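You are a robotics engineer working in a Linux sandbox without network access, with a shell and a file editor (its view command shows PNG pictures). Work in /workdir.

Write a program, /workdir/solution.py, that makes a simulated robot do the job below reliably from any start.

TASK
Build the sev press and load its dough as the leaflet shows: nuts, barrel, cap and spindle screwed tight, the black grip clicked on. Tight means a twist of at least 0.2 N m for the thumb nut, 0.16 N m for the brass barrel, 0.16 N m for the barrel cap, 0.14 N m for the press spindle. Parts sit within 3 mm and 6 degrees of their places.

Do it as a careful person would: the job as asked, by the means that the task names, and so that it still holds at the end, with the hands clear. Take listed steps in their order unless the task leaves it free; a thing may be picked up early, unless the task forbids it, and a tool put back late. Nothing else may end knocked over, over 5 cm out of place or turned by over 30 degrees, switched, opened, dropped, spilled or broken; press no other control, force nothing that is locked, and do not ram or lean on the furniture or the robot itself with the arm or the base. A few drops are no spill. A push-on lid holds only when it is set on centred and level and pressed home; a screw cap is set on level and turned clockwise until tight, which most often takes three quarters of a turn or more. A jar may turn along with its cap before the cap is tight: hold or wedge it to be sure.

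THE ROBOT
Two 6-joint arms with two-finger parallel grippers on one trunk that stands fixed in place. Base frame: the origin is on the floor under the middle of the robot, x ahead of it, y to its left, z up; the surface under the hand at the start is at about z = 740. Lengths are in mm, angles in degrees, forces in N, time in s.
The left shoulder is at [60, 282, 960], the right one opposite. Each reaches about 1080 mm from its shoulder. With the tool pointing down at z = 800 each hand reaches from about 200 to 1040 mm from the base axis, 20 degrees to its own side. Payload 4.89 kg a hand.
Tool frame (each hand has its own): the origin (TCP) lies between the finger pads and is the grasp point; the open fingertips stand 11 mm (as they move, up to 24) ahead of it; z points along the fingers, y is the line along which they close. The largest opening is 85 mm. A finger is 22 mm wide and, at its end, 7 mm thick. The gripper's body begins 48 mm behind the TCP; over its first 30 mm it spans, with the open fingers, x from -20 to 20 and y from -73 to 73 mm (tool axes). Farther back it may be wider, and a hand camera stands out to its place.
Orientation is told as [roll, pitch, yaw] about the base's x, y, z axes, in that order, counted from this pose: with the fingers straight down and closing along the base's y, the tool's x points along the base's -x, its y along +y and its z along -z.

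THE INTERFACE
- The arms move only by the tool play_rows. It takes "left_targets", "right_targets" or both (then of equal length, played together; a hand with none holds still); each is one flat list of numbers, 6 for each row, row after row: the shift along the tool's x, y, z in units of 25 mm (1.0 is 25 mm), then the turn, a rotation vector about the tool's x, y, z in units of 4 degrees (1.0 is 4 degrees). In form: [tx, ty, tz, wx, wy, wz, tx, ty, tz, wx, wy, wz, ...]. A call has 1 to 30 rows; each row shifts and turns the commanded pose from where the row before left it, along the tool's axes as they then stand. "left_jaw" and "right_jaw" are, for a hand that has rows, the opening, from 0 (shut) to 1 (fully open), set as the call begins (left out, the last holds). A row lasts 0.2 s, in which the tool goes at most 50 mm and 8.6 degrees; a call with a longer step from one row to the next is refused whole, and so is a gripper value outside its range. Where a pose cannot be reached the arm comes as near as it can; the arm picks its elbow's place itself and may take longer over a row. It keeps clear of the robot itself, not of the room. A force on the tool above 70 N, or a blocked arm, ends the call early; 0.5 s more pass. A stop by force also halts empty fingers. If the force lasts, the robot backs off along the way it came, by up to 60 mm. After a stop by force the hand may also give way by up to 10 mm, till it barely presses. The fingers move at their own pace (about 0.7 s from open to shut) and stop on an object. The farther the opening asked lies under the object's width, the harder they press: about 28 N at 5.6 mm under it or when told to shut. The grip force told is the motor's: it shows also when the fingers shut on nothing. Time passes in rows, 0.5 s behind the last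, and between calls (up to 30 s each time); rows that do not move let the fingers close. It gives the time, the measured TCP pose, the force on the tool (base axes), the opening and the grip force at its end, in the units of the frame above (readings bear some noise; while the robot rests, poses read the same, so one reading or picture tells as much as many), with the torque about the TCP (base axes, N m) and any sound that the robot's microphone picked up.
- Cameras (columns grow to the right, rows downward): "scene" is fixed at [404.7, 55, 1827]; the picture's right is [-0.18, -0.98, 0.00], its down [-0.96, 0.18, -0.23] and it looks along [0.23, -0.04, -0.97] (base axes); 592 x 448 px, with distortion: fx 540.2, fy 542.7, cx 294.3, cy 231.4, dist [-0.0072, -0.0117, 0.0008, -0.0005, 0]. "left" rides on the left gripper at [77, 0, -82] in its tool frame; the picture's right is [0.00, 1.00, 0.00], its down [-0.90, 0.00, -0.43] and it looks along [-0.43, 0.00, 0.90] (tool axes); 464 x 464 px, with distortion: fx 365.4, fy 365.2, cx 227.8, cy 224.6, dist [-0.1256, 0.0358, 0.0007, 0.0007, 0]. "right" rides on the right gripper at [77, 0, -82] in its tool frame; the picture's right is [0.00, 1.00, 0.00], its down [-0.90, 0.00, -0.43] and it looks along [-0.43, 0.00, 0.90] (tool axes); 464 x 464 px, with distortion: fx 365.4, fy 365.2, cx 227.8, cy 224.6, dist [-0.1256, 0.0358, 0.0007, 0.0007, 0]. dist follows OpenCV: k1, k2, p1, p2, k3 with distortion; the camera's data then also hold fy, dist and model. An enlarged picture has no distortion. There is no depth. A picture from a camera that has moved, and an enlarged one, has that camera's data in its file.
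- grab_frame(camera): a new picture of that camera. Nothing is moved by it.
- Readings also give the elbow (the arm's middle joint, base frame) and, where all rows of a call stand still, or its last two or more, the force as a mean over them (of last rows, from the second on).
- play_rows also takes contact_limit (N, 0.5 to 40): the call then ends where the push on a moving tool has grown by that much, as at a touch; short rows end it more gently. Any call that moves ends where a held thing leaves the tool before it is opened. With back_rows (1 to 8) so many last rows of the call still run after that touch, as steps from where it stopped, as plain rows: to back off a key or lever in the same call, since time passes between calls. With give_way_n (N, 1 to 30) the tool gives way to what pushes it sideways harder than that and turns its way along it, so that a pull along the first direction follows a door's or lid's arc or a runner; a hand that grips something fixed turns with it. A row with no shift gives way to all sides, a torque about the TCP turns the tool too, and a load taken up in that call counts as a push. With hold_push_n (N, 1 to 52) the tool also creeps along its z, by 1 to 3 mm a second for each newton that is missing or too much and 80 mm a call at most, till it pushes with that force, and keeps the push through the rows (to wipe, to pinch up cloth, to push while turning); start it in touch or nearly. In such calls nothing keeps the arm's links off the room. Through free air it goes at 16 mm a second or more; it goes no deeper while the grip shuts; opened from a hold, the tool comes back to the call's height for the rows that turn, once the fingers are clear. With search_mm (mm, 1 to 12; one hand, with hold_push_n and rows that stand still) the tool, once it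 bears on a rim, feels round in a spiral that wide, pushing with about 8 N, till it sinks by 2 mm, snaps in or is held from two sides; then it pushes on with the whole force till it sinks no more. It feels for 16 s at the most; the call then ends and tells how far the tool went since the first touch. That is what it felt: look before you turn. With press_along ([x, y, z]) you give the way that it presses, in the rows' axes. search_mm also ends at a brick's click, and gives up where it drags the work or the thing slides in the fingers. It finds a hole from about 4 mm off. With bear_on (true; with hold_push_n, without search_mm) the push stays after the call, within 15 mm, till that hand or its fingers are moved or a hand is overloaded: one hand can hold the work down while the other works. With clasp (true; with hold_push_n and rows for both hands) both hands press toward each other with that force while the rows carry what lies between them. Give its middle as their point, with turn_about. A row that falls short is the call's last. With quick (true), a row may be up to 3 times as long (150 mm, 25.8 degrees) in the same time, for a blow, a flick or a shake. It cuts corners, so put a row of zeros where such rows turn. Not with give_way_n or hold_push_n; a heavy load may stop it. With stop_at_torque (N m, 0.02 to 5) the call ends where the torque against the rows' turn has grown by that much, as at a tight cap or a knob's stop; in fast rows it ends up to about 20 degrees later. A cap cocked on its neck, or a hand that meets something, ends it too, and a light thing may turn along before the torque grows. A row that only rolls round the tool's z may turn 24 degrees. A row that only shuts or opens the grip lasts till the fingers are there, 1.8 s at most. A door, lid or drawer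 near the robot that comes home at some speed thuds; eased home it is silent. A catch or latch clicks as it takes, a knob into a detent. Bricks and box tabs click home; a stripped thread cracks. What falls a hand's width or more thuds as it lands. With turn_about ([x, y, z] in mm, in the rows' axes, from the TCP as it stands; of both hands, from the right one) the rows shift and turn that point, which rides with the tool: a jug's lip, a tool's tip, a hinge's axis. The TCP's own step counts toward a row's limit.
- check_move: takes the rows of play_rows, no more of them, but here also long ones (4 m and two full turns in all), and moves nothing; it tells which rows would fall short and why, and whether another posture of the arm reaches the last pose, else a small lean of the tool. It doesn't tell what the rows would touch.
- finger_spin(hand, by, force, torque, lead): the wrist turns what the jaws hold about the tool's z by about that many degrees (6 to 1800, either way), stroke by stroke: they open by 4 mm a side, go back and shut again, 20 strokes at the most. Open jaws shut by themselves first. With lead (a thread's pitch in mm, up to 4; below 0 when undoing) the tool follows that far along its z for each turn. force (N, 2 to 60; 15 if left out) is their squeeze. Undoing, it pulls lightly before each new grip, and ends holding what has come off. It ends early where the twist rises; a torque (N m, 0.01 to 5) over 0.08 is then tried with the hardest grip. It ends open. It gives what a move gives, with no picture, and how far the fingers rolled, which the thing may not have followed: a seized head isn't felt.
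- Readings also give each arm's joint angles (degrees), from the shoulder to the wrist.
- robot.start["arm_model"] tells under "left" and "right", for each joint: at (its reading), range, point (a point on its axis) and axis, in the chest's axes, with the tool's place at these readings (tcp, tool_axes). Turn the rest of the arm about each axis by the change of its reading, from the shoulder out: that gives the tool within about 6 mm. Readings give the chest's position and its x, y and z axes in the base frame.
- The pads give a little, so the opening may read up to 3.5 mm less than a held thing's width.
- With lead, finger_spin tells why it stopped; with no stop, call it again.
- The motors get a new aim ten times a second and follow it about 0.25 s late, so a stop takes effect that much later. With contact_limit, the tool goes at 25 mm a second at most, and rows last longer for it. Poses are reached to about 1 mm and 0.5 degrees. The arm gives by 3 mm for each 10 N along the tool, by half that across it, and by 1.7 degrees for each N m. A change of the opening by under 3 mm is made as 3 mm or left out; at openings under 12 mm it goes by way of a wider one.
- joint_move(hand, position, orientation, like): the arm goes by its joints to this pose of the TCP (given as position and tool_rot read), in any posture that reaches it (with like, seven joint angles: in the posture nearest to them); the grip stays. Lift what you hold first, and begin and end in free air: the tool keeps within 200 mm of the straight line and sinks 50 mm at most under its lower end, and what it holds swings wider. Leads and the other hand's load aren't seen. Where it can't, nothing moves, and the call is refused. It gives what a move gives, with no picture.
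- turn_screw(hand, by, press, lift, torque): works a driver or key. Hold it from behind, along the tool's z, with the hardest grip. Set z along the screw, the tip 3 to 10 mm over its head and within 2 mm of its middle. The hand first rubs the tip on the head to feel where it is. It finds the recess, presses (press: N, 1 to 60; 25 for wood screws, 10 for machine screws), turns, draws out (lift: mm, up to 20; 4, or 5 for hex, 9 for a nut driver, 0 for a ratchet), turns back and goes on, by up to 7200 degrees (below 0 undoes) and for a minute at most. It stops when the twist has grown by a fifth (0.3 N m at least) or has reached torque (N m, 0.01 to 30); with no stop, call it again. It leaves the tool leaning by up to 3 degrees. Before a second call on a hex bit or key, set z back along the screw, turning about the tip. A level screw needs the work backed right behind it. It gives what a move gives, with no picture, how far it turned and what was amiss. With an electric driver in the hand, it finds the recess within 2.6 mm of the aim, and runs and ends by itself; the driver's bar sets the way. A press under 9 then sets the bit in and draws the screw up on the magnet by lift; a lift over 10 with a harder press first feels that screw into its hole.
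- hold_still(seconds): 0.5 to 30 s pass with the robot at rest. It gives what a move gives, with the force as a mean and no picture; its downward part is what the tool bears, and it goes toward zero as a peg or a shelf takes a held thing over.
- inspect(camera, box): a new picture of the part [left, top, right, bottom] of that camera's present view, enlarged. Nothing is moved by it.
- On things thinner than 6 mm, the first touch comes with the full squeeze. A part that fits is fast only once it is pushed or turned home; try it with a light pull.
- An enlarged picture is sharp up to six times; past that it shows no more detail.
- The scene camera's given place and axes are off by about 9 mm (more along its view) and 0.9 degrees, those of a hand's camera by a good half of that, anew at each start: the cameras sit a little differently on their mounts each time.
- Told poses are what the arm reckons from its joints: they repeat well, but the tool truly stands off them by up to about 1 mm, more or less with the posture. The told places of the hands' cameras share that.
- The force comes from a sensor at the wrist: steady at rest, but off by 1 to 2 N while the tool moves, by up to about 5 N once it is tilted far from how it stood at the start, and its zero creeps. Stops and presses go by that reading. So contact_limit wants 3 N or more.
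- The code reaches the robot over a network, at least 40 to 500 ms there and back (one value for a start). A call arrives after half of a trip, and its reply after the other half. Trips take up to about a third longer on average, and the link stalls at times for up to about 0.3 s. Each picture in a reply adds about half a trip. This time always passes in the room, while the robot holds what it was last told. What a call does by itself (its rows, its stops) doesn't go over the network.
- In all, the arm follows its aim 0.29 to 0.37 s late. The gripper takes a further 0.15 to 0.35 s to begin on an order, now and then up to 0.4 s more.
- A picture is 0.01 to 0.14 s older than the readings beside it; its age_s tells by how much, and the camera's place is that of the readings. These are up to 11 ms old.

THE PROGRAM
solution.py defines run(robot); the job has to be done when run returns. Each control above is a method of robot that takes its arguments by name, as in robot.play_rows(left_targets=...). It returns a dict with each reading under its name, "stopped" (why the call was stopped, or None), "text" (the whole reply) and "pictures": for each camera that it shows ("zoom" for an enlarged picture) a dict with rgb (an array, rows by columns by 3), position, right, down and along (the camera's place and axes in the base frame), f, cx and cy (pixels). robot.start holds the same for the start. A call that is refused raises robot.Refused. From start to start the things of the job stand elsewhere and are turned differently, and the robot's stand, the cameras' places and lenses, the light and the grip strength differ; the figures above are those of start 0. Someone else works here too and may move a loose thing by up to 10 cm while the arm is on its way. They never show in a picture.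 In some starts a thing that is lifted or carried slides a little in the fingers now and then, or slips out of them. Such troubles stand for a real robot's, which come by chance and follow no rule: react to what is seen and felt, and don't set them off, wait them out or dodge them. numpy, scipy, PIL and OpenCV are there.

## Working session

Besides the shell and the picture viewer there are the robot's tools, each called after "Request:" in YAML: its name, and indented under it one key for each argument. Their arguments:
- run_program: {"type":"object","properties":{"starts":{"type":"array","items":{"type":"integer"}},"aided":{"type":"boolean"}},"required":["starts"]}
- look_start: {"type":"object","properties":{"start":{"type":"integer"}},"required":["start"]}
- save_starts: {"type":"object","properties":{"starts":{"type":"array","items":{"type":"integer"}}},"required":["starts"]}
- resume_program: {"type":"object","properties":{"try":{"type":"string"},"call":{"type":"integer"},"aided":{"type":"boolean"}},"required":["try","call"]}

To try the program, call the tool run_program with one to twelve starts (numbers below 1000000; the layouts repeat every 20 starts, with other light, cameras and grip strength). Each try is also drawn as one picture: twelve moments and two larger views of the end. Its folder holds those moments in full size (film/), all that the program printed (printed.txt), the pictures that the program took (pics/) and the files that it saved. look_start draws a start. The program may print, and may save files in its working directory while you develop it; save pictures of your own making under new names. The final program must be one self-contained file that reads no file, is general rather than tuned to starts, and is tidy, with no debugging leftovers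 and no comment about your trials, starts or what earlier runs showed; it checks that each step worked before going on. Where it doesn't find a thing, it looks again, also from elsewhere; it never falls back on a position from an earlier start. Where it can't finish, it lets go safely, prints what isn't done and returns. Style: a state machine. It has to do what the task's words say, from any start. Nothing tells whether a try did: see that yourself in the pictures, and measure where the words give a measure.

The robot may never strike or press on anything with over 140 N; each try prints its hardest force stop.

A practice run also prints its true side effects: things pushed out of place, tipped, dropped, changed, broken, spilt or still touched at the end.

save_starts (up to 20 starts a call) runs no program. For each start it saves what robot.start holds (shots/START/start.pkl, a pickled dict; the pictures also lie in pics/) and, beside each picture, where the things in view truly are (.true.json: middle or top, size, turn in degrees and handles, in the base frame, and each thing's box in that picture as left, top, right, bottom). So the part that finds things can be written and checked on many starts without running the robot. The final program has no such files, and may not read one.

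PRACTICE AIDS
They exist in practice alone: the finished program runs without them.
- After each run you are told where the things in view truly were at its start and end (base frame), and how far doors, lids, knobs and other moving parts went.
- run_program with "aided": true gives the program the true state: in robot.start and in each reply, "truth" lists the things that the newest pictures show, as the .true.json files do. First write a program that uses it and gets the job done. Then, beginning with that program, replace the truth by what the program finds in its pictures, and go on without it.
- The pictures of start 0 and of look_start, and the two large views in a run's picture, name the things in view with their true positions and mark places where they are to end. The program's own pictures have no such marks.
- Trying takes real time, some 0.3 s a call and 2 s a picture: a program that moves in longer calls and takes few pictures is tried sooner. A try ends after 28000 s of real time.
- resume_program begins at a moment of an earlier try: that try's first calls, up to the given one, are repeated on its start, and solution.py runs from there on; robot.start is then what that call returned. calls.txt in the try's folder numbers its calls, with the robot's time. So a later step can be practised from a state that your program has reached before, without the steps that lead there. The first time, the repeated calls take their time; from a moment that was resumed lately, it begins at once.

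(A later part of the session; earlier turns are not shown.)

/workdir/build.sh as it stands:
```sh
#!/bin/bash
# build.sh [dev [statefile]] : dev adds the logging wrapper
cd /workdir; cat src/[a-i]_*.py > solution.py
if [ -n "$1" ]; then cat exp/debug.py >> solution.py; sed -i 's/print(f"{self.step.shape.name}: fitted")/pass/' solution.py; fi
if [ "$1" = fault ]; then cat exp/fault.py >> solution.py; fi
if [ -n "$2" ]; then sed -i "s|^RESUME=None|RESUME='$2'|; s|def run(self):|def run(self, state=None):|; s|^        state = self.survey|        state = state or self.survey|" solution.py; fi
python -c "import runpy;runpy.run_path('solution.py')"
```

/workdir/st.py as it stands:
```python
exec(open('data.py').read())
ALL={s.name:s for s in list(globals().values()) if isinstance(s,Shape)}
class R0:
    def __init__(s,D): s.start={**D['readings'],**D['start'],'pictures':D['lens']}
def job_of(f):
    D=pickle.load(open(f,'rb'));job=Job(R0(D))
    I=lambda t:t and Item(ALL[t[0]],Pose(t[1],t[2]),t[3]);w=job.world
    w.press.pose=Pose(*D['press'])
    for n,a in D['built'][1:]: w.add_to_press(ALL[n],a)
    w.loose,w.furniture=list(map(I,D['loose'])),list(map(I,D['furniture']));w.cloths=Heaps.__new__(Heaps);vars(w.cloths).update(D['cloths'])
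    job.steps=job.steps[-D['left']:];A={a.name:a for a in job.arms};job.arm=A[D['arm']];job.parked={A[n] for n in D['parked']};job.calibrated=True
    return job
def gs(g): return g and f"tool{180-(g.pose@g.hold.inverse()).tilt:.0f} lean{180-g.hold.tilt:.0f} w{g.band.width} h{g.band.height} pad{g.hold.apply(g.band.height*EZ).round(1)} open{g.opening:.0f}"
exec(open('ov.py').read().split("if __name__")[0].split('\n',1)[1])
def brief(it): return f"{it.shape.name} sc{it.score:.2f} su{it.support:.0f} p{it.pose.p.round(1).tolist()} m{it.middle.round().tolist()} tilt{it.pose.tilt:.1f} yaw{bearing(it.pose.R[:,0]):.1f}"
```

```bash
cd /workdir && cat src/a_head.py src/d_arm.py
```

```text
"""Builds a sev press with two arms: finds each part by its outline, fits it, and checks it."""
import collections
import contextlib
import copy
import functools
import itertools
import math

import cv2
import numpy as np
from numpy.lib.stride_tricks import sliding_window_view
from scipy.spatial.transform import Rotation

EX, EY, EZ = np.eye(3)
TOOL_DOWN = np.diag([-1.0, 1.0, -1.0])


# ---------------------------------------------------------------- geometry

def unit(v):
    return np.asarray(v, float) / max(np.linalg.norm(v), 1e-12)


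def turn(axis, degrees):
    return cv2.Rodrigues(unit(axis) * math.radians(degrees))[0]


def rotvec(R):
    return Rotation.from_matrix(R).as_rotvec(degrees=True)


def angle_between(a, b):
    return math.degrees(math.acos(np.clip(unit(a) @ unit(b), -1, 1)))


def swing(a, b):
    """The shortest rotation that takes direction a to direction b."""
    axis = np.cross(a, b)
    if np.linalg.norm(axis) < 1e-9:
        axis = np.cross(a, EX if abs(a[0]) < 0.9 else EY)
    return turn(axis, angle_between(a, b))


def heading(degrees):
    return np.array([math.cos(math.radians(degrees)), math.sin(math.radians(degrees)), 0.0])


def bearing(v):
    return math.degrees(math.atan2(v[1], v[0]))


def wrap(degrees, period=360.0):
    return (degrees + period / 2) % period - period / 2


def tool_rotation(yaw, pitch=0.0):
    return turn(EZ, yaw) @ turn(EY, pitch) @ TOOL_DOWN


class Pose:
    def __init__(self, p=(0, 0, 0), R=None):
        self.p = np.array(p, float)
        self.R = np.eye(3) if R is None else np.array(R, float)

    def __matmul__(self, other):
        return Pose(self.p + self.R @ other.p, self.R @ other.R)

    def inverse(self):
        return Pose(-self.R.T @ self.p, self.R.T)

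    def apply(self, points):
        return np.asarray(points, float) @ self.R.T + self.p

    def local(self, points):
        return (np.asarray(points, float) - self.p) @ self.R

    def moved(self, shift):
        return Pose(self.p + shift, self.R)

    def nudged(self, step):
        """This pose after a shift (mm) and a turn (radians) along its own axes."""
        return self @ Pose(step[:3], cv2.Rodrigues(np.array(step[3:], float))[0])

    def near(self, other, distance, degrees):
        return np.linalg.norm(self.p - other.p) < distance and np.linalg.norm(rotvec(self.R.T @ other.R)) < degrees

    @property
    def axis(self):
        return self.R[:, 2]

    @property
    def tilt(self):
        return angle_between(self.axis, EZ)



# ---------------------------------------------------------------- arms

UPPER_ARM, FOREARM, WRIST_ASIDE, WRIST_AHEAD, TOOL_LENGTH = 425.0, 392.2, 133.5, 100.0, 242.0
CAMERA_AT, CAMERA_LOOKS = np.array([77.0, 0.0, -81.0]), unit([-0.43, 0.0, 0.903])
FULL_OPENING, SPIN_LIMIT = 85.0, 166.0
ROW_SHIFT, ROW_TURN, ROW_ROLL, MOST_ROWS = 48.0, 8.4, 23.8, 30
STILL = np.zeros(6)


class Setback(Exception):
    """A step did not go as it should; the state machine decides what to do about it."""


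class Posture:
    """The arm's swing about its column, and the wrist's nod, lean and spin (degrees)."""

    def __init__(self, angles, joints, margin):
        self.angles, self.joints, self.margin = np.array(angles), joints, margin

    @property
    def spin(self):
        return self.angles[3]


def wrist_rotation(angles):
    swung, nod, lean, spin = angles
    return turn(EZ, swung) @ turn(EY, nod) @ turn(EX, lean) @ turn(EZ, spin) @ TOOL_DOWN


def rolls(degrees, rate=ROW_ROLL):
    """Rows that turn the tool about its own axis; clockwise, seen from behind it, if positive."""
    count = math.ceil(abs(degrees) / rate)
    return [np.array([0, 0, 0, 0, 0, degrees / count]) for _ in range(count)]


class Arm:
    def __init__(self, robot, name, readings):
        self.robot, self.name, self.readings = robot, name, readings
        self.side = 1 if name == "left" else -1
        model = robot.start["arm_model"][name]
        self.column = np.array(model["point"][0]) + robot.start["chest position"]
        self.lens = robot.start["pictures"][name]
        self.mount = np.zeros(6)
        self.load = None  # the item in the fingers, its pose given in the tool's frame
        self.heard = ""
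        self.missed = []  # poses that the arm did not get to, or where a grasp came to nothing

    # What the arm knows of itself

    def reading(self, key):
        return self.readings[f"{self.name}_{key}"]

    @property
    def pose(self):
        angles = Rotation.from_euler("xyz", self.reading("tool_rot"), degrees=True)
        return Pose(self.reading("position"), angles.as_matrix() @ TOOL_DOWN)

    @property
    def opening(self):
        return self.reading("gripper_width")

    @property
    def spin(self):
        return self.posture(self.pose).spin

    @property
    def twist(self):
        """The torque against a clockwise turn, seen from above."""
        return self.reading("ft_torque")[2]

    @property
    def held(self):
        return Item(self.load.shape, self.pose @ self.load.pose)

    def posture(self, pose):
        """The arm's posture at that pose; its margin is negative where the pose is out of reach."""
        wrist = pose.p - TOOL_LENGTH * pose.axis - self.column
        out = max(math.hypot(wrist[0], wrist[1]), WRIST_ASIDE + 1)
        swung = bearing(wrist) + self.side * math.degrees(math.asin(WRIST_ASIDE / out))
        local = turn(EZ, -swung) @ pose.R @ TOOL_DOWN
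        nod = math.atan2(local[0, 2], local[2, 2])
        lean = -math.degrees(math.asin(np.clip(local[1, 2], -1, 1)))
        spin = math.degrees(math.atan2(local[1, 0], local[1, 1]))
        joint = wrist - WRIST_AHEAD * (heading(swung) * math.cos(nod) - EZ * math.sin(nod))
        ahead, nod = joint @ heading(swung), math.degrees(nod)
        stretch = math.hypot(ahead, joint[2])
        joints = self.column + np.array([joint, joint + self.side * WRIST_ASIDE * heading(swung - 90)])
        within_range = min(UPPER_ARM + FOREARM - 6 - stretch, stretch - 190, out - WRIST_ASIDE - 60, 72 - abs(lean),
                           50 - nod, nod + 90, 50 if abs(spin) < SPIN_LIMIT + 3 else -1)
        clear_of_itself = min(56 - self.side * lean, joints[:, 0].min() - 100, max(nod + 52, ahead - 235))
        return Posture((swung, nod, lean, spin), joints, min(within_range, clear_of_itself))

    def spun(self, pose, spin):
        """That pose, turned about the tool's axis till the wrist stands at that spin."""
        return Pose(pose.p, wrist_rotation([*self.posture(pose).angles[:3], spin]))

    def line(self, start, goal, shift=ROW_SHIFT):
        """Poses from start to goal, one a row. The TCP goes straight; spin that is left over comes last."""
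        a, b = self.posture(start).angles, self.posture(goal).angles
        count = max(1, math.ceil(np.linalg.norm(goal.p - start.p) / shift))
        steady = np.clip(a[3] - (b[0] - a[0]), -SPIN_LIMIT, SPIN_LIMIT)
        left_over = b[3] - steady - np.clip(b[3] - steady, -7 * count, 7 * count)
        b[3] -= left_over
        while True:
            poses = [Pose(start.p + t * (goal.p - start.p), wrist_rotation(a + t * (b - a)))
                     for t in np.arange(1, count + 1) / count]
            most = max(np.linalg.norm(rotvec(p.R.T @ q.R)) for p, q in zip([start] + poses, poses))
            if most <= ROW_TURN:
                break
            count = max(count + 1, int(count * most / ROW_TURN))
        for row in rolls(-left_over):
            poses.append(poses[-1] @ Pose(R=turn(EZ, row[5])))
        return poses

    # Moving

    def call(self, control, **arguments):
        reply = getattr(self.robot, control)(**arguments)
        self.readings.update(reply)
        self.heard += str(reply.get("heard", ""))
        return reply

    def targets(self, rows):
        """Rows of (shift in mm, turn in degrees) as the robot takes them."""
        return {f"{self.name}_targets": (np.array(rows) / ([25] * 3 + [4] * 3)).round(5).ravel().tolist()}

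    def play(self, rows, opening=None, **options):
        """Plays the rows. Returns why they were stopped, or None."""
        if opening is not None:
            options[f"{self.name}_jaw"] = float(np.clip(opening / FULL_OPENING, 0, 1))
        for first in range(0, len(rows), MOST_ROWS):
            stopped = self.call("play_rows", **self.targets(rows[first:first + MOST_ROWS]), **options)["stopped"]
            if stopped:
                return stopped
        return None

    def rows_through(self, poses):
        steps = [a.inverse() @ b for a, b in zip([self.pose] + poses, poses)]
        return [np.r_[step.p, rotvec(step.R)] for step in steps]

    def follow(self, poses, opening=None, **options):
        """Goes through the poses, and goes on after a stop for a load that has only wobbled in the fingers."""
        for _ in range(4):
            stopped = self.play(self.rows_through(poses), opening, **options)
            if not (stopped and "left the tool" in stopped and self.holds()):
                break
            ways = [self.pose.inverse() @ pose for pose in poses]
            nearest = np.argmin([np.linalg.norm(np.r_[way.p, rotvec(way.R)]) for way in ways])
            poses = self.line(self.pose, poses[nearest], 10) + poses[nearest + 1:]
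        return stopped

    def move(self, goal, opening=None, shift=ROW_SHIFT, **options):
        return self.follow(self.line(self.pose, goal, shift), opening, **options)

    def creep(self, goal, slack=2.5, limit=4.0):
        """Goes straight and slowly, the last bit slowest, and stops at a touch. Returns the way that is left."""
        left = np.inf
        while left > slack:
            way = goal.p - self.pose.p
            length = np.linalg.norm(way)
            marks = np.r_[np.arange(0, min(length, 6), 1.5), np.arange(6, length - 0.5, 4.5)][::-1]
            stopped = self.follow([goal.moved(-mark * unit(way)) for mark in marks], contact_limit=limit)
            left = (goal.p - self.pose.p) @ unit(way)
            if not stopped or length - left < 1.5 or self.load and not self.holds():
                break
        return left

    def settle(self, goal, within=0.5):
        """Moves to a pose close by and takes out what the arm falls short of it."""
        for _ in range(3):
            if self.pose.near(goal, within, within) or self.move(goal, shift=15):
                break

    def set_jaws(self, opening):
        """Drives the fingers till they are at that opening or press on something."""
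        for _ in range(4):
            self.play([STILL], opening)
            pressing = self.opening > opening and self.reading("gripper_force") > 8
            if pressing or abs(self.opening - opening) < 2.5:
                break

    def resting_squeeze(self):
        """The grip force once the fingers stand still; on a soft thing they may overshoot and come back."""
        openings, forces = [], []
        while len(forces) < 3 or np.ptp(openings[-3:]) > 0.9 and len(forces) < 10:
            self.play([STILL])
            openings.append(self.opening)
            forces.append(self.reading("gripper_force"))
        return np.mean(forces[-3:])

    def holds(self):
        """Whether the fingers press on their load. Dough answers faintly, so they feel more than once."""
        for _ in range(3 if self.load else 0):
            if self.opening > 5 and self.reading("gripper_force") > (0.45 if self.load.shape is DOUGH else 8):
                return True
            self.play([STILL])
        return False

    def let_go(self, room):
        """Opens the fingers by that much."""
        opening = min(self.opening + room, FULL_OPENING)
        self.set_jaws(opening)
        if self.opening < opening - 4:
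            raise Setback("the fingers do not open")
        self.load = None

    # Looking

    def look(self, point=None, radius=0.0):
        """A picture of the whole view, or enlarged round a ball at that point."""
        rows, columns = self.lens["rgb"].shape[:2]
        box = [0, 0, columns, rows]
        if point is not None:
            camera = self.pose @ Pose(CAMERA_AT, np.c_[EY, np.cross(CAMERA_LOOKS, EY), CAMERA_LOOKS])
            seen = camera.nudged(self.mount).local(point)
            slant = seen[:2] / max(seen[2], 1)
            pixel = self.lens["f"] * slant * (1 + self.lens["dist"][0] * min(slant @ slant, 0.6))
            half = np.clip(1.1 * self.lens["f"] * radius / max(seen[2], 1), 42, min(rows, columns) / 2)
            middle = np.clip(pixel + [self.lens["cx"], self.lens["cy"]], half, [columns - half, rows - half])
            box = [int(round(v)) for v in (*(middle - half), *(middle + half))]
        return View(self.robot.inspect(camera=self.name, box=box)["pictures"]["zoom"], self)


def move_together(goals):
    """Moves both arms at once, each to its goal, in free air."""
    plans = {arm: arm.rows_through(arm.line(arm.pose, goal)) for arm, goal in goals.items()}
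    count = max(map(len, plans.values()))
    for first in range(0, count, MOST_ROWS):
        targets = {}
        for arm, rows in plans.items():
            targets.update(arm.targets((rows + [STILL] * (count - len(rows)))[first:first + MOST_ROWS]))
        next(iter(plans)).call("play_rows", **targets)
```

```bash
cd /workdir && cat src/b_shapes.py; ./build.sh; python - <<'EOF'
import ast,re,collections
s=open('/workdir/solution.py').read();t=ast.parse(s)
print('lines',s.count('\n'),'max',max(map(len,s.splitlines())))
names=collections.Counter(re.findall(r'[A-Za-z_][A-Za-z_0-9]*',s))
defs=[n.name for n in ast.walk(t) if isinstance(n,(ast.FunctionDef,ast.ClassDef))]
defs+=[n.id for n in ast.walk(t) if isinstance(n,ast.Name) and isinstance(n.ctx,ast.Store)]
defs+=[n.attr for n in ast.walk(t) if isinstance(n,ast.Attribute) and isinstance(n.ctx,ast.Store)]
defs+=[a.asname or a.name for n in ast.walk(t) if isinstance(n,(ast.Import,ast.ImportFrom)) for a in n.names]
print('once',sorted({d for d in defs if names[d]==1}))
print(re.findall(r'open\(|pickle|truth|debug|sleep',s))
EOF
```

```text
# ---------------------------------------------------------------- solids and parts

SOFT, ROUND = "soft", "round"  # mark corners of a profile that show no edge, or one only against the background


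class Lathe:
    """A solid of revolution about a line parallel to z. The profile lists (radius, height)."""
    CELL = 0.25

    def __init__(self, profile, at=(0, 0, 0), lobes=0, lobe_depth=0.0):
        self.profile = np.array([corner[:2] for corner in profile], float)
        self.creases = [corner for corner in profile if corner[0] > 0 and len(corner) == 2]
        self.shoulders = [k for k, corner in enumerate(profile) if ROUND in corner]
        self.at = np.array(at, float)
        self.lobes, self.lobe_depth = lobes, lobe_depth
        self.radius = self.profile[:, 0].max()
        self.low, self.high = self.profile[:, 1].min(), self.profile[:, 1].max()
        z, r = np.mgrid[self.low - 2:self.high + 2:self.CELL, 0:self.radius + 2:self.CELL] + self.CELL / 2
        cells, nearest, inside = np.stack([r, z], -1), np.inf, False
        for a, b in zip(self.profile, np.roll(self.profile, -1, axis=0)):
            if a[0] > 0 or b[0] > 0:
                t = np.clip((cells - a) @ (b - a) / ((b - a) @ (b - a)), 0, 1)
                nearest = np.minimum(nearest, np.linalg.norm(cells - a - t[..., None] * (b - a), axis=-1))
                inside ^= ((a[1] > z) != (b[1] > z)) & (r < a[0] + (z - a[1]) * (b - a)[0] / ((b - a)[1] + 1e-9))
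        self.field = np.where(inside, -nearest, nearest)  # the signed distance over height and radius

    def shifted(self, offset):
        solid = copy.copy(self)
        solid.at = self.at + offset
        return solid

    def distance(self, points):
        d = points - self.at
        r, z = np.hypot(d[..., 0], d[..., 1]), d[..., 2] - self.low + 2
        near_r = np.minimum(r, self.radius + 1.5)
        near_z = np.clip(z, 0.5, self.high - self.low + 3.5)
        near = self.field[(near_z / self.CELL).astype(int), (near_r / self.CELL).astype(int)]
        beyond = np.hypot(r - near_r, z - near_z)
        return np.where(beyond > 0, np.maximum(np.hypot(near, beyond), beyond + 1.5), near)

    def hides(self, points, eye):
        ray = eye - points
        ray /= np.linalg.norm(ray, axis=1)[:, None]
        half = (self.high - self.low) / 2
        reach = math.hypot(self.radius, half)
        towards = self.at + [0, 0, self.low + half] - points
        nearest = (towards * ray).sum(1)
        crossing = (towards ** 2).sum(1) - nearest ** 2 < reach ** 2
        steps = np.maximum(nearest[crossing] - reach, 0)[:, None] + np.arange(0, 2 * reach, 1.2)
        d = points[crossing, None] + ray[crossing, None] * steps[..., None] - self.at
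        r = np.minimum(np.hypot(d[..., 0], d[..., 1]), self.radius + 1.5) / self.CELL
        z = np.clip(d[..., 2] - self.low + 2, 0.5, 2 * half + 3.5) / self.CELL
        hidden = np.zeros(len(points), bool)
        hidden[crossing] = (self.field[z.astype(int), r.astype(int)] < -0.3 - self.lobe_depth).any(1)
        return hidden

    def circle(self, r, z, step):
        count = max(10, int(2 * math.pi * r / step))
        a = np.arange(count) * 2 * math.pi / count
        out, along = np.c_[np.cos(a), np.sin(a), 0 * a], np.c_[-np.sin(a), np.cos(a), 0 * a]
        depth = self.lobe_depth if r == self.radius else 0.0
        radius = r - depth * np.cos(self.lobes * a)
        tangent = along + out * (depth * self.lobes * np.sin(self.lobes * a) / r)[:, None]
        return self.at + out * radius[:, None] + z * EZ, tangent

    def outline(self, eye, step):
        """Points and tangents of the creases and of the silhouette seen from the eye."""
        curves = [self.circle(r, z, step) for r, z in self.creases]
        e = eye - self.at
        for k in self.shoulders:
            (r, z), (points, tangents) = self.profile[k], self.circle(*self.profile[k], step)
            ahead = (points - self.at)[:, :2] @ e[:2] / r - r
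            below, above = (ahead * dz - (e[2] - z) * dr > 0 for dr, dz in np.diff(self.profile[k - 1:k + 2], axis=0))
            curves.append((points[below != above], tangents[below != above]))
        across, side = max(math.hypot(e[0], e[1]), 1e-6), bearing(e)
        for (r0, z0), (r1, z1) in zip(self.profile, self.profile[1:]):
            if z1 - z0 < 2.5 or r0 <= 0:
                continue
            cosine = (r0 + (r1 - r0) / (z1 - z0) * (e[2] - z0)) / across
            if abs(cosine) < 1:
                for sign in (-1, 1):
                    out = heading(side + sign * math.degrees(math.acos(cosine)))
                    curves.append(segment(self.at + out * r0 + z0 * EZ, self.at + out * r1 + z1 * EZ, step))
        return curves

    def surface(self, step):
        rings = []
        for a, b in zip(self.profile, self.profile[1:]):
            for t in np.arange(0, 1, step / max(np.linalg.norm(b - a), 1e-6)):
                rings.append(self.circle(*np.maximum(a + t * (b - a), [0.1, -1e3]), step)[0])
        return np.vstack(rings)


class Block:
    """A box between two corners, turned about z. Only edges along the listed axes show."""

    def __init__(self, low, high, yaw=0.0, edges=(0, 1, 2)):
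        self.low, self.high = np.minimum(low, high).astype(float), np.maximum(low, high).astype(float)
        self.R, self.edges = turn(EZ, yaw), edges

    def shifted(self, offset):
        solid = copy.copy(self)
        solid.low, solid.high = self.low + offset @ self.R, self.high + offset @ self.R
        return solid

    def distance(self, points):
        local = points @ self.R
        gap = np.maximum(self.low - local, local - self.high)
        return np.linalg.norm(np.maximum(gap, 0), axis=-1) + np.minimum(gap.max(-1), 0)

    def hides(self, points, eye):
        start, ray = points @ self.R, (eye - points) @ self.R + 1e-9
        a, b = (self.low + 0.2 - start) / ray, (self.high - 0.2 - start) / ray
        return np.maximum(np.minimum(a, b).max(1), 0) < np.minimum(np.maximum(a, b).min(1), 1)

    def lines(self, axes, step):
        curves = []
        for axis in axes:
            for corner in np.ndindex(2, 2, 2):
                if corner[axis] == 0:
                    start = np.where(corner, self.high, self.low)
                    end = np.where(np.arange(3) == axis, self.high, start)
                    curves.append(segment(self.R @ start, self.R @ end, step))
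        return curves

    def outline(self, eye, step):
        return self.lines(self.edges, step)

    def surface(self, step):
        ticks = [np.linspace(a, b, int((b - a) / step) + 2) for a, b in zip(self.low, self.high)]
        grid = np.stack(np.meshgrid(*ticks), -1).reshape(-1, 3)
        return grid[((grid == self.low) | (grid == self.high)).any(1)] @ self.R.T


def segment(start, end, step):
    count = max(2, int(np.linalg.norm(end - start) / step))
    t = (np.arange(count) + 0.5) / count
    return start + np.outer(t, end - start), np.tile(unit(end - start), (count, 1))


class Shape:
    """A thing's solids. Its origin is the middle of its foot, and z is its axis."""

    def __init__(self, name, colour, solids, step=2.0, period=0):
        self.name, self.colour, self.solids, self.step = name, colour, solids, step
        self.period = period  # degrees after which it looks the same again; 0 for round things
        self.clouds = [solid.surface(2.5 * step) for solid in solids]
        self.cloud = np.vstack(self.clouds)
        self.height = self.cloud[:, 2].max()
        self.middle = np.array([0, 0, self.height / 2])
        self.core = self.middle if period or len(solids) == 1 and isinstance(solids[0], Lathe) else self.cloud.mean(0)
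        self.reach = np.linalg.norm(self.cloud - self.core, axis=1).max()
        self.radius = np.linalg.norm(self.cloud[:, :2], axis=1).max()
        self.can_lie = self.height > self.radius

    def distance(self, points):
        return np.min([solid.distance(points) for solid in self.solids], axis=0)

    def hides(self, points, eye):
        return np.any([solid.hides(points, eye) for solid in self.solids], axis=0)

    def outline(self, eye, coarseness=1.0):
        curves = [curve for solid in self.solids for curve in solid.outline(eye, self.step * coarseness)]
        points, tangents = (np.vstack(part) for part in zip(*curves))
        shown = ~self.hides(points, eye)
        return points[shown], tangents[shown]


STUD_ANGLES = (90, 210, 330)
STUDS = [60 * heading(angle) for angle in STUD_ANGLES]

BASE = Shape("press base", "red", [
    Lathe([(0, 0), (79, 0, SOFT), (80, 1.5), (80, 9.8), (77.6, 12, SOFT), (34.5, 12, SOFT), (33.8, 15.7, SOFT),
           (30.6, 15.7), (29, 12, SOFT), (0, 12)]),
    *[Lathe([(0, 12), (4, 12, SOFT), (4, 67, SOFT), (3, 68), (0, 68)], at) for at in STUDS]], 4.0, 120)
BARE_STUDS = Shape("studs", "pale", BASE.solids[1:], 2.0, 120)
DISH = Shape("catch dish", "pale", [
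    Lathe([(0, 0), (27, 0), (37, 24), (35, 24), (25.5, 4), (0, 4)])], 3.0)
SLEEVE = Shape("leg sleeve", "black", [Lathe([(5.5, 0), (9, 0), (9, 42), (5.5, 42)])], 1.5)
CRADLE = Shape("cradle", "red", [
    Lathe([(20, 0), (34, 0), (34, 8), (28, 8, SOFT), (28, 14), (25.8, 14), (24.9, 8), (20, 8)]),
    *[Lathe([(5.9, 0, SOFT), (12.5, 0), (12.5, 8), (4.6, 8)], at) for at in STUDS],
    *[Block((33, -8, 0), (50, 8, 8), angle, edges=(0,)) for angle in STUD_ANGLES]], 3.0, 120)
NUT = Shape("thumb nut", "gold", [
    Lathe([(5, 0), (8, 0), (8, 4), (12.9, 4), (12.9, 15), (4.3, 15)])], 1.5)
DIE = Shape("steel die", "pale", [Lathe([(0, 0), (24.4, 0), (24.4, 12), (21.2, 12), (21.2, 3), (0, 3)])])
BARREL = Shape("brass barrel", "gold", [
    Lathe([(28.5, 0), (32, 0), (32, 14.4), (24.7, 14.4), (24.7, 65.5), (22.4, 65.5), (21.2, 62, SOFT),
           (21.2, 11.5), (28.5, 11.5, SOFT)])], 3.0)
DOUGH = Shape("dough roll", "gold", [
    Lathe([(0, 0), (15.85, 0), (17.45, 2.25, ROUND), (19.2, 4.4, ROUND), (19.2, 33.6, ROUND), (17.45, 35.75, ROUND),
           (15.85, 38), (0, 38)])])
PISTON = Shape("white piston", "pale", [
    Lathe([(0, 0), (18.5, 0, SOFT), (20.5, 2), (20.5, 20), (18.5, 22), (0, 22)])])
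CAP = Shape("barrel cap", "gold", [
    Lathe([(25.3, 0), (29, 0), (29, 12), (12.5, 12), (12.5, 20), (7, 20), (5.3, 14, SOFT), (5.3, 7, SOFT),
           (25.3, 7, SOFT)])], 2.5)
SPINDLE = Shape("press spindle", "pale", [
    Lathe([(0, -1.45), (3.1, -1.45), (4.7, 2.75, ROUND), (4.7, 45.6, SOFT), (12.75, 45.6), (12.75, 57.75),
           (5, 57.75, SOFT), (5, 66.05, ROUND), (3.7, 67.75), (0, 67.75)])], 1.5)
GRIP = Shape("black hand grip", "black", [
    Lathe([(6.9, 0), (16, 0), (16, 11.5), (25, 11.5, SOFT), (27, 14), (27, 23.5), (0, 26), (0, 11), (6.9, 11, SOFT)],
          lobes=12, lobe_depth=1.0)], 1.5, 30)
BOARD = Shape("board", "wood", [Block((-135, -135, 0), (135, 135, 9), edges=(0, 1))], 6.0, 90)
HOLDER = Shape("spindle holder", "wood", [Block((76, 76, 9), (104, 104, 29))])
RAILS = Shape("cradle rails", "wood", [Block((x - 4, 5, 9), (x + 4, 95, 17)) for x in (32, 68)])
LEAFLET = Shape("leaflet", "pale", [
    Block((0, -220, 0), (2, 220, 320)), Block((2, -218, 30), (40, 218, 300), edges=())], 8.0)
WALL = Shape("wall", "pale", [Block((0, -1000, 0), (60, 1000, 250))], 40.0)
REVERSIBLE = (SLEEVE, DOUGH, PISTON)  # alike at both ends


class Item:
    """A thing at a pose. score is the share of its outline that was seen; support grows with its length too."""

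    def __init__(self, shape, pose, score=1.0, support=0.0):
        self.shape, self.pose, self.score, self.support = shape, pose, score, support

    @property
    def middle(self):
        return self.pose.apply(self.shape.middle)

    @property
    def cloud(self):
        return self.pose.apply(self.shape.cloud)

    @property
    def lowest(self):
        return self.cloud[:, 2].min()

    def overlaps(self, other):
        """Whether the two cannot both be where they are seen."""
        gaps = self.distance(other.cloud), other.distance(self.cloud)
        return any(np.mean(gap < 0.5) > 0.35 or np.mean(gap < -1.4) > 0.1 for gap in gaps)

    def gap(self, points):
        """The least that the distance to these points can be."""
        return np.linalg.norm(self.pose.apply(self.shape.core) - points, axis=-1) - self.shape.reach

    def distance(self, points):
        return self.shape.distance(self.pose.local(points))

    def hides(self, points, eye):
        return self.shape.hides(self.pose.local(points), self.pose.local(eye))


def fingertip_lead(opening):
    """How far the fingertips stand ahead of the TCP."""
    return math.sqrt(57.15 ** 2 - (min(opening, 86) / 2 - 5) ** 2) - 32.7


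def finger_blocks(opening):
    tip, half = fingertip_lead(opening), opening / 2
    return [Block((-wide, side * inner, tip - far), (wide, side * outer, tip - near))
            for side in (-1, 1) for wide, inner, outer, near, far in (
                (11, half, half + 7.5, 0, 14), (11, half, half + 14, 14, 38),
                (18, half + 2, half + 30, 38, 66))]

lines 2070 max 119
once ['__matmul__']
[]
```

```bash
cd /workdir && grep -c "The press is built" v/o1.txt v/o2.txt; grep -i "not done\|Traceback" v/o1.txt v/o2.txt; ./build.sh && cp -r src src_031 && cp solution.py final_031.py; md5sum solution.py; cat fin.py; cat sum.py; cat tw.py
```

```text
v/o1.txt:6
v/o2.txt:6
2fcc7eaf22347d2d2f925884747ba55f  solution.py
# views of a run of the clean build, from its saved pictures
exec(open('st.py').read())
def pics(run):
    calls=[l.split() for l in open(f'runs/{run}/calls.txt')]
    ins=[int(c[0]) for c in calls if len(c)>3 and c[3]=='inspect']
    fs=sorted(glob.glob(f'runs/{run}/pics/*_zoom.png'),key=lambda f:int(f.split('/')[-1].split('_')[0]))
    return dict(zip(ins,fs))
def fview(run,n,mount=None,w=85,h='right'):
    f=pics(run)[n];j=json.load(open(f[:-3]+'json'));j['rgb']=np.array(Image.open(f).convert('RGB'))
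    cam=Pose(j['position'],Rotation.from_matrix(np.c_[j['right'],j['down'],j['along']]).as_matrix())
    tool=cam@Pose(CAMERA_AT,np.c_[EY,np.cross(CAMERA_LOOKS,EY),CAMERA_LOOKS]).inverse()
    v=View(j,FakeArm(dict(h=h,p=tool.p,R=tool.R),mount,w));v.n=n;return v
def world_upto(pose,count):
    w=World();w.press.pose=pose
    for st in STEPS[:count]: w.add_to_press(st.shape,st.at+st.home*EZ)
    return w
import sys,re
for r in sys.argv[1:]:
    L=open(f'runs/{r}/log.txt').read().split('\n');out=[];cur=None;seq=[]
    for l in L:
        if l.startswith('#'):
            w=l.split();st=w[1];name=' '.join(w[2:-2])
            if not seq: first=w[-2][4:]
            if st=='next_step':
                s=' '.join(seq)
                if re.sub(r'^survey ','',s) not in('locate pick fit_part check','locate pick fit_part start_thread screw check','locate pick fit_part click check'): out.append(f'  {name} [{first}-{w[-2][4:]}]: {s}')
                seq=[]
            else: seq.append(st if st not in('recover',) else f'RECOVER@{w[-2][4:]}')
        elif 'SETBACK' in l: seq.append('('+l.strip()[8:60]+')')
        elif 'search=' in l: seq.append('~feel')
        elif re.search(r'thud|crack',l): seq.append('!'+re.search(r'thud|crack',l).group(0)+'@'+l.split()[0])
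        elif 'REFUSED' in l or 'Error' in l: seq.append(l[:100])
    print(r);print('\n'.join(out+(['  END '+' '.join(seq)] if seq!=['finish'] else [])))
import sys,re,collections
import numpy as np
for r in sys.argv[1:]:
    L=open(f'runs/{r}/log.txt').read().split('\n');st=None;out=[];sc=collections.defaultdict(list);prev=None
    for l in L:
        if l.startswith('#'):
            if st=='screw': out[-1]+=' '+' '.join(f'{t*100:.0f}' for t in T[-4:])+f' /{tot:.0f}'
            st=l.split()[1];name=l.split()[-3];T=[];tot=0;yaw=None
        m=re.match(r'   (\d+) t\S+ (\w) n(\d+) (.*?) ?p(\[.*?\]) r(\[.*?\]) F(\[.*?\]) T(\[.*?\]) w(\S+) g(\S+)',l)
        if m:
            p,rr,F,Tq=[eval(m.group(k)) for k in(5,6,7,8)];o=m.group(4)
            if st=='start_thread' and 'contact=6' in o: out.append(f'{name} rise{p[2]-prev[2]:.1f}'+('' if 'STOP' in l else ' nostop'))
            if st=='screw' and float(m.group(10))>8 and 'jaw' not in o:
                T.append(Tq[2]);tot+=(yaw-rr[2]+10)%360-10
            prev=p;yaw=rr[2]
            if st=='click' and 'snap' in l: out.append('snap@'+o)
        m=re.match(r'  > (\w+)\.(\w+) v(\[.*?\]) (.*?) sc(\S+)',l)
        if m: sc[m.group(1)+('1' if m.group(1)=='pick' and ',' not in m.group(3) else '')].append((float(m.group(5)),m.group(4).split()[-1]))
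    print(r,' | '.join(out));print('    least:',{k:min(v) for k,v in sc.items()})
```

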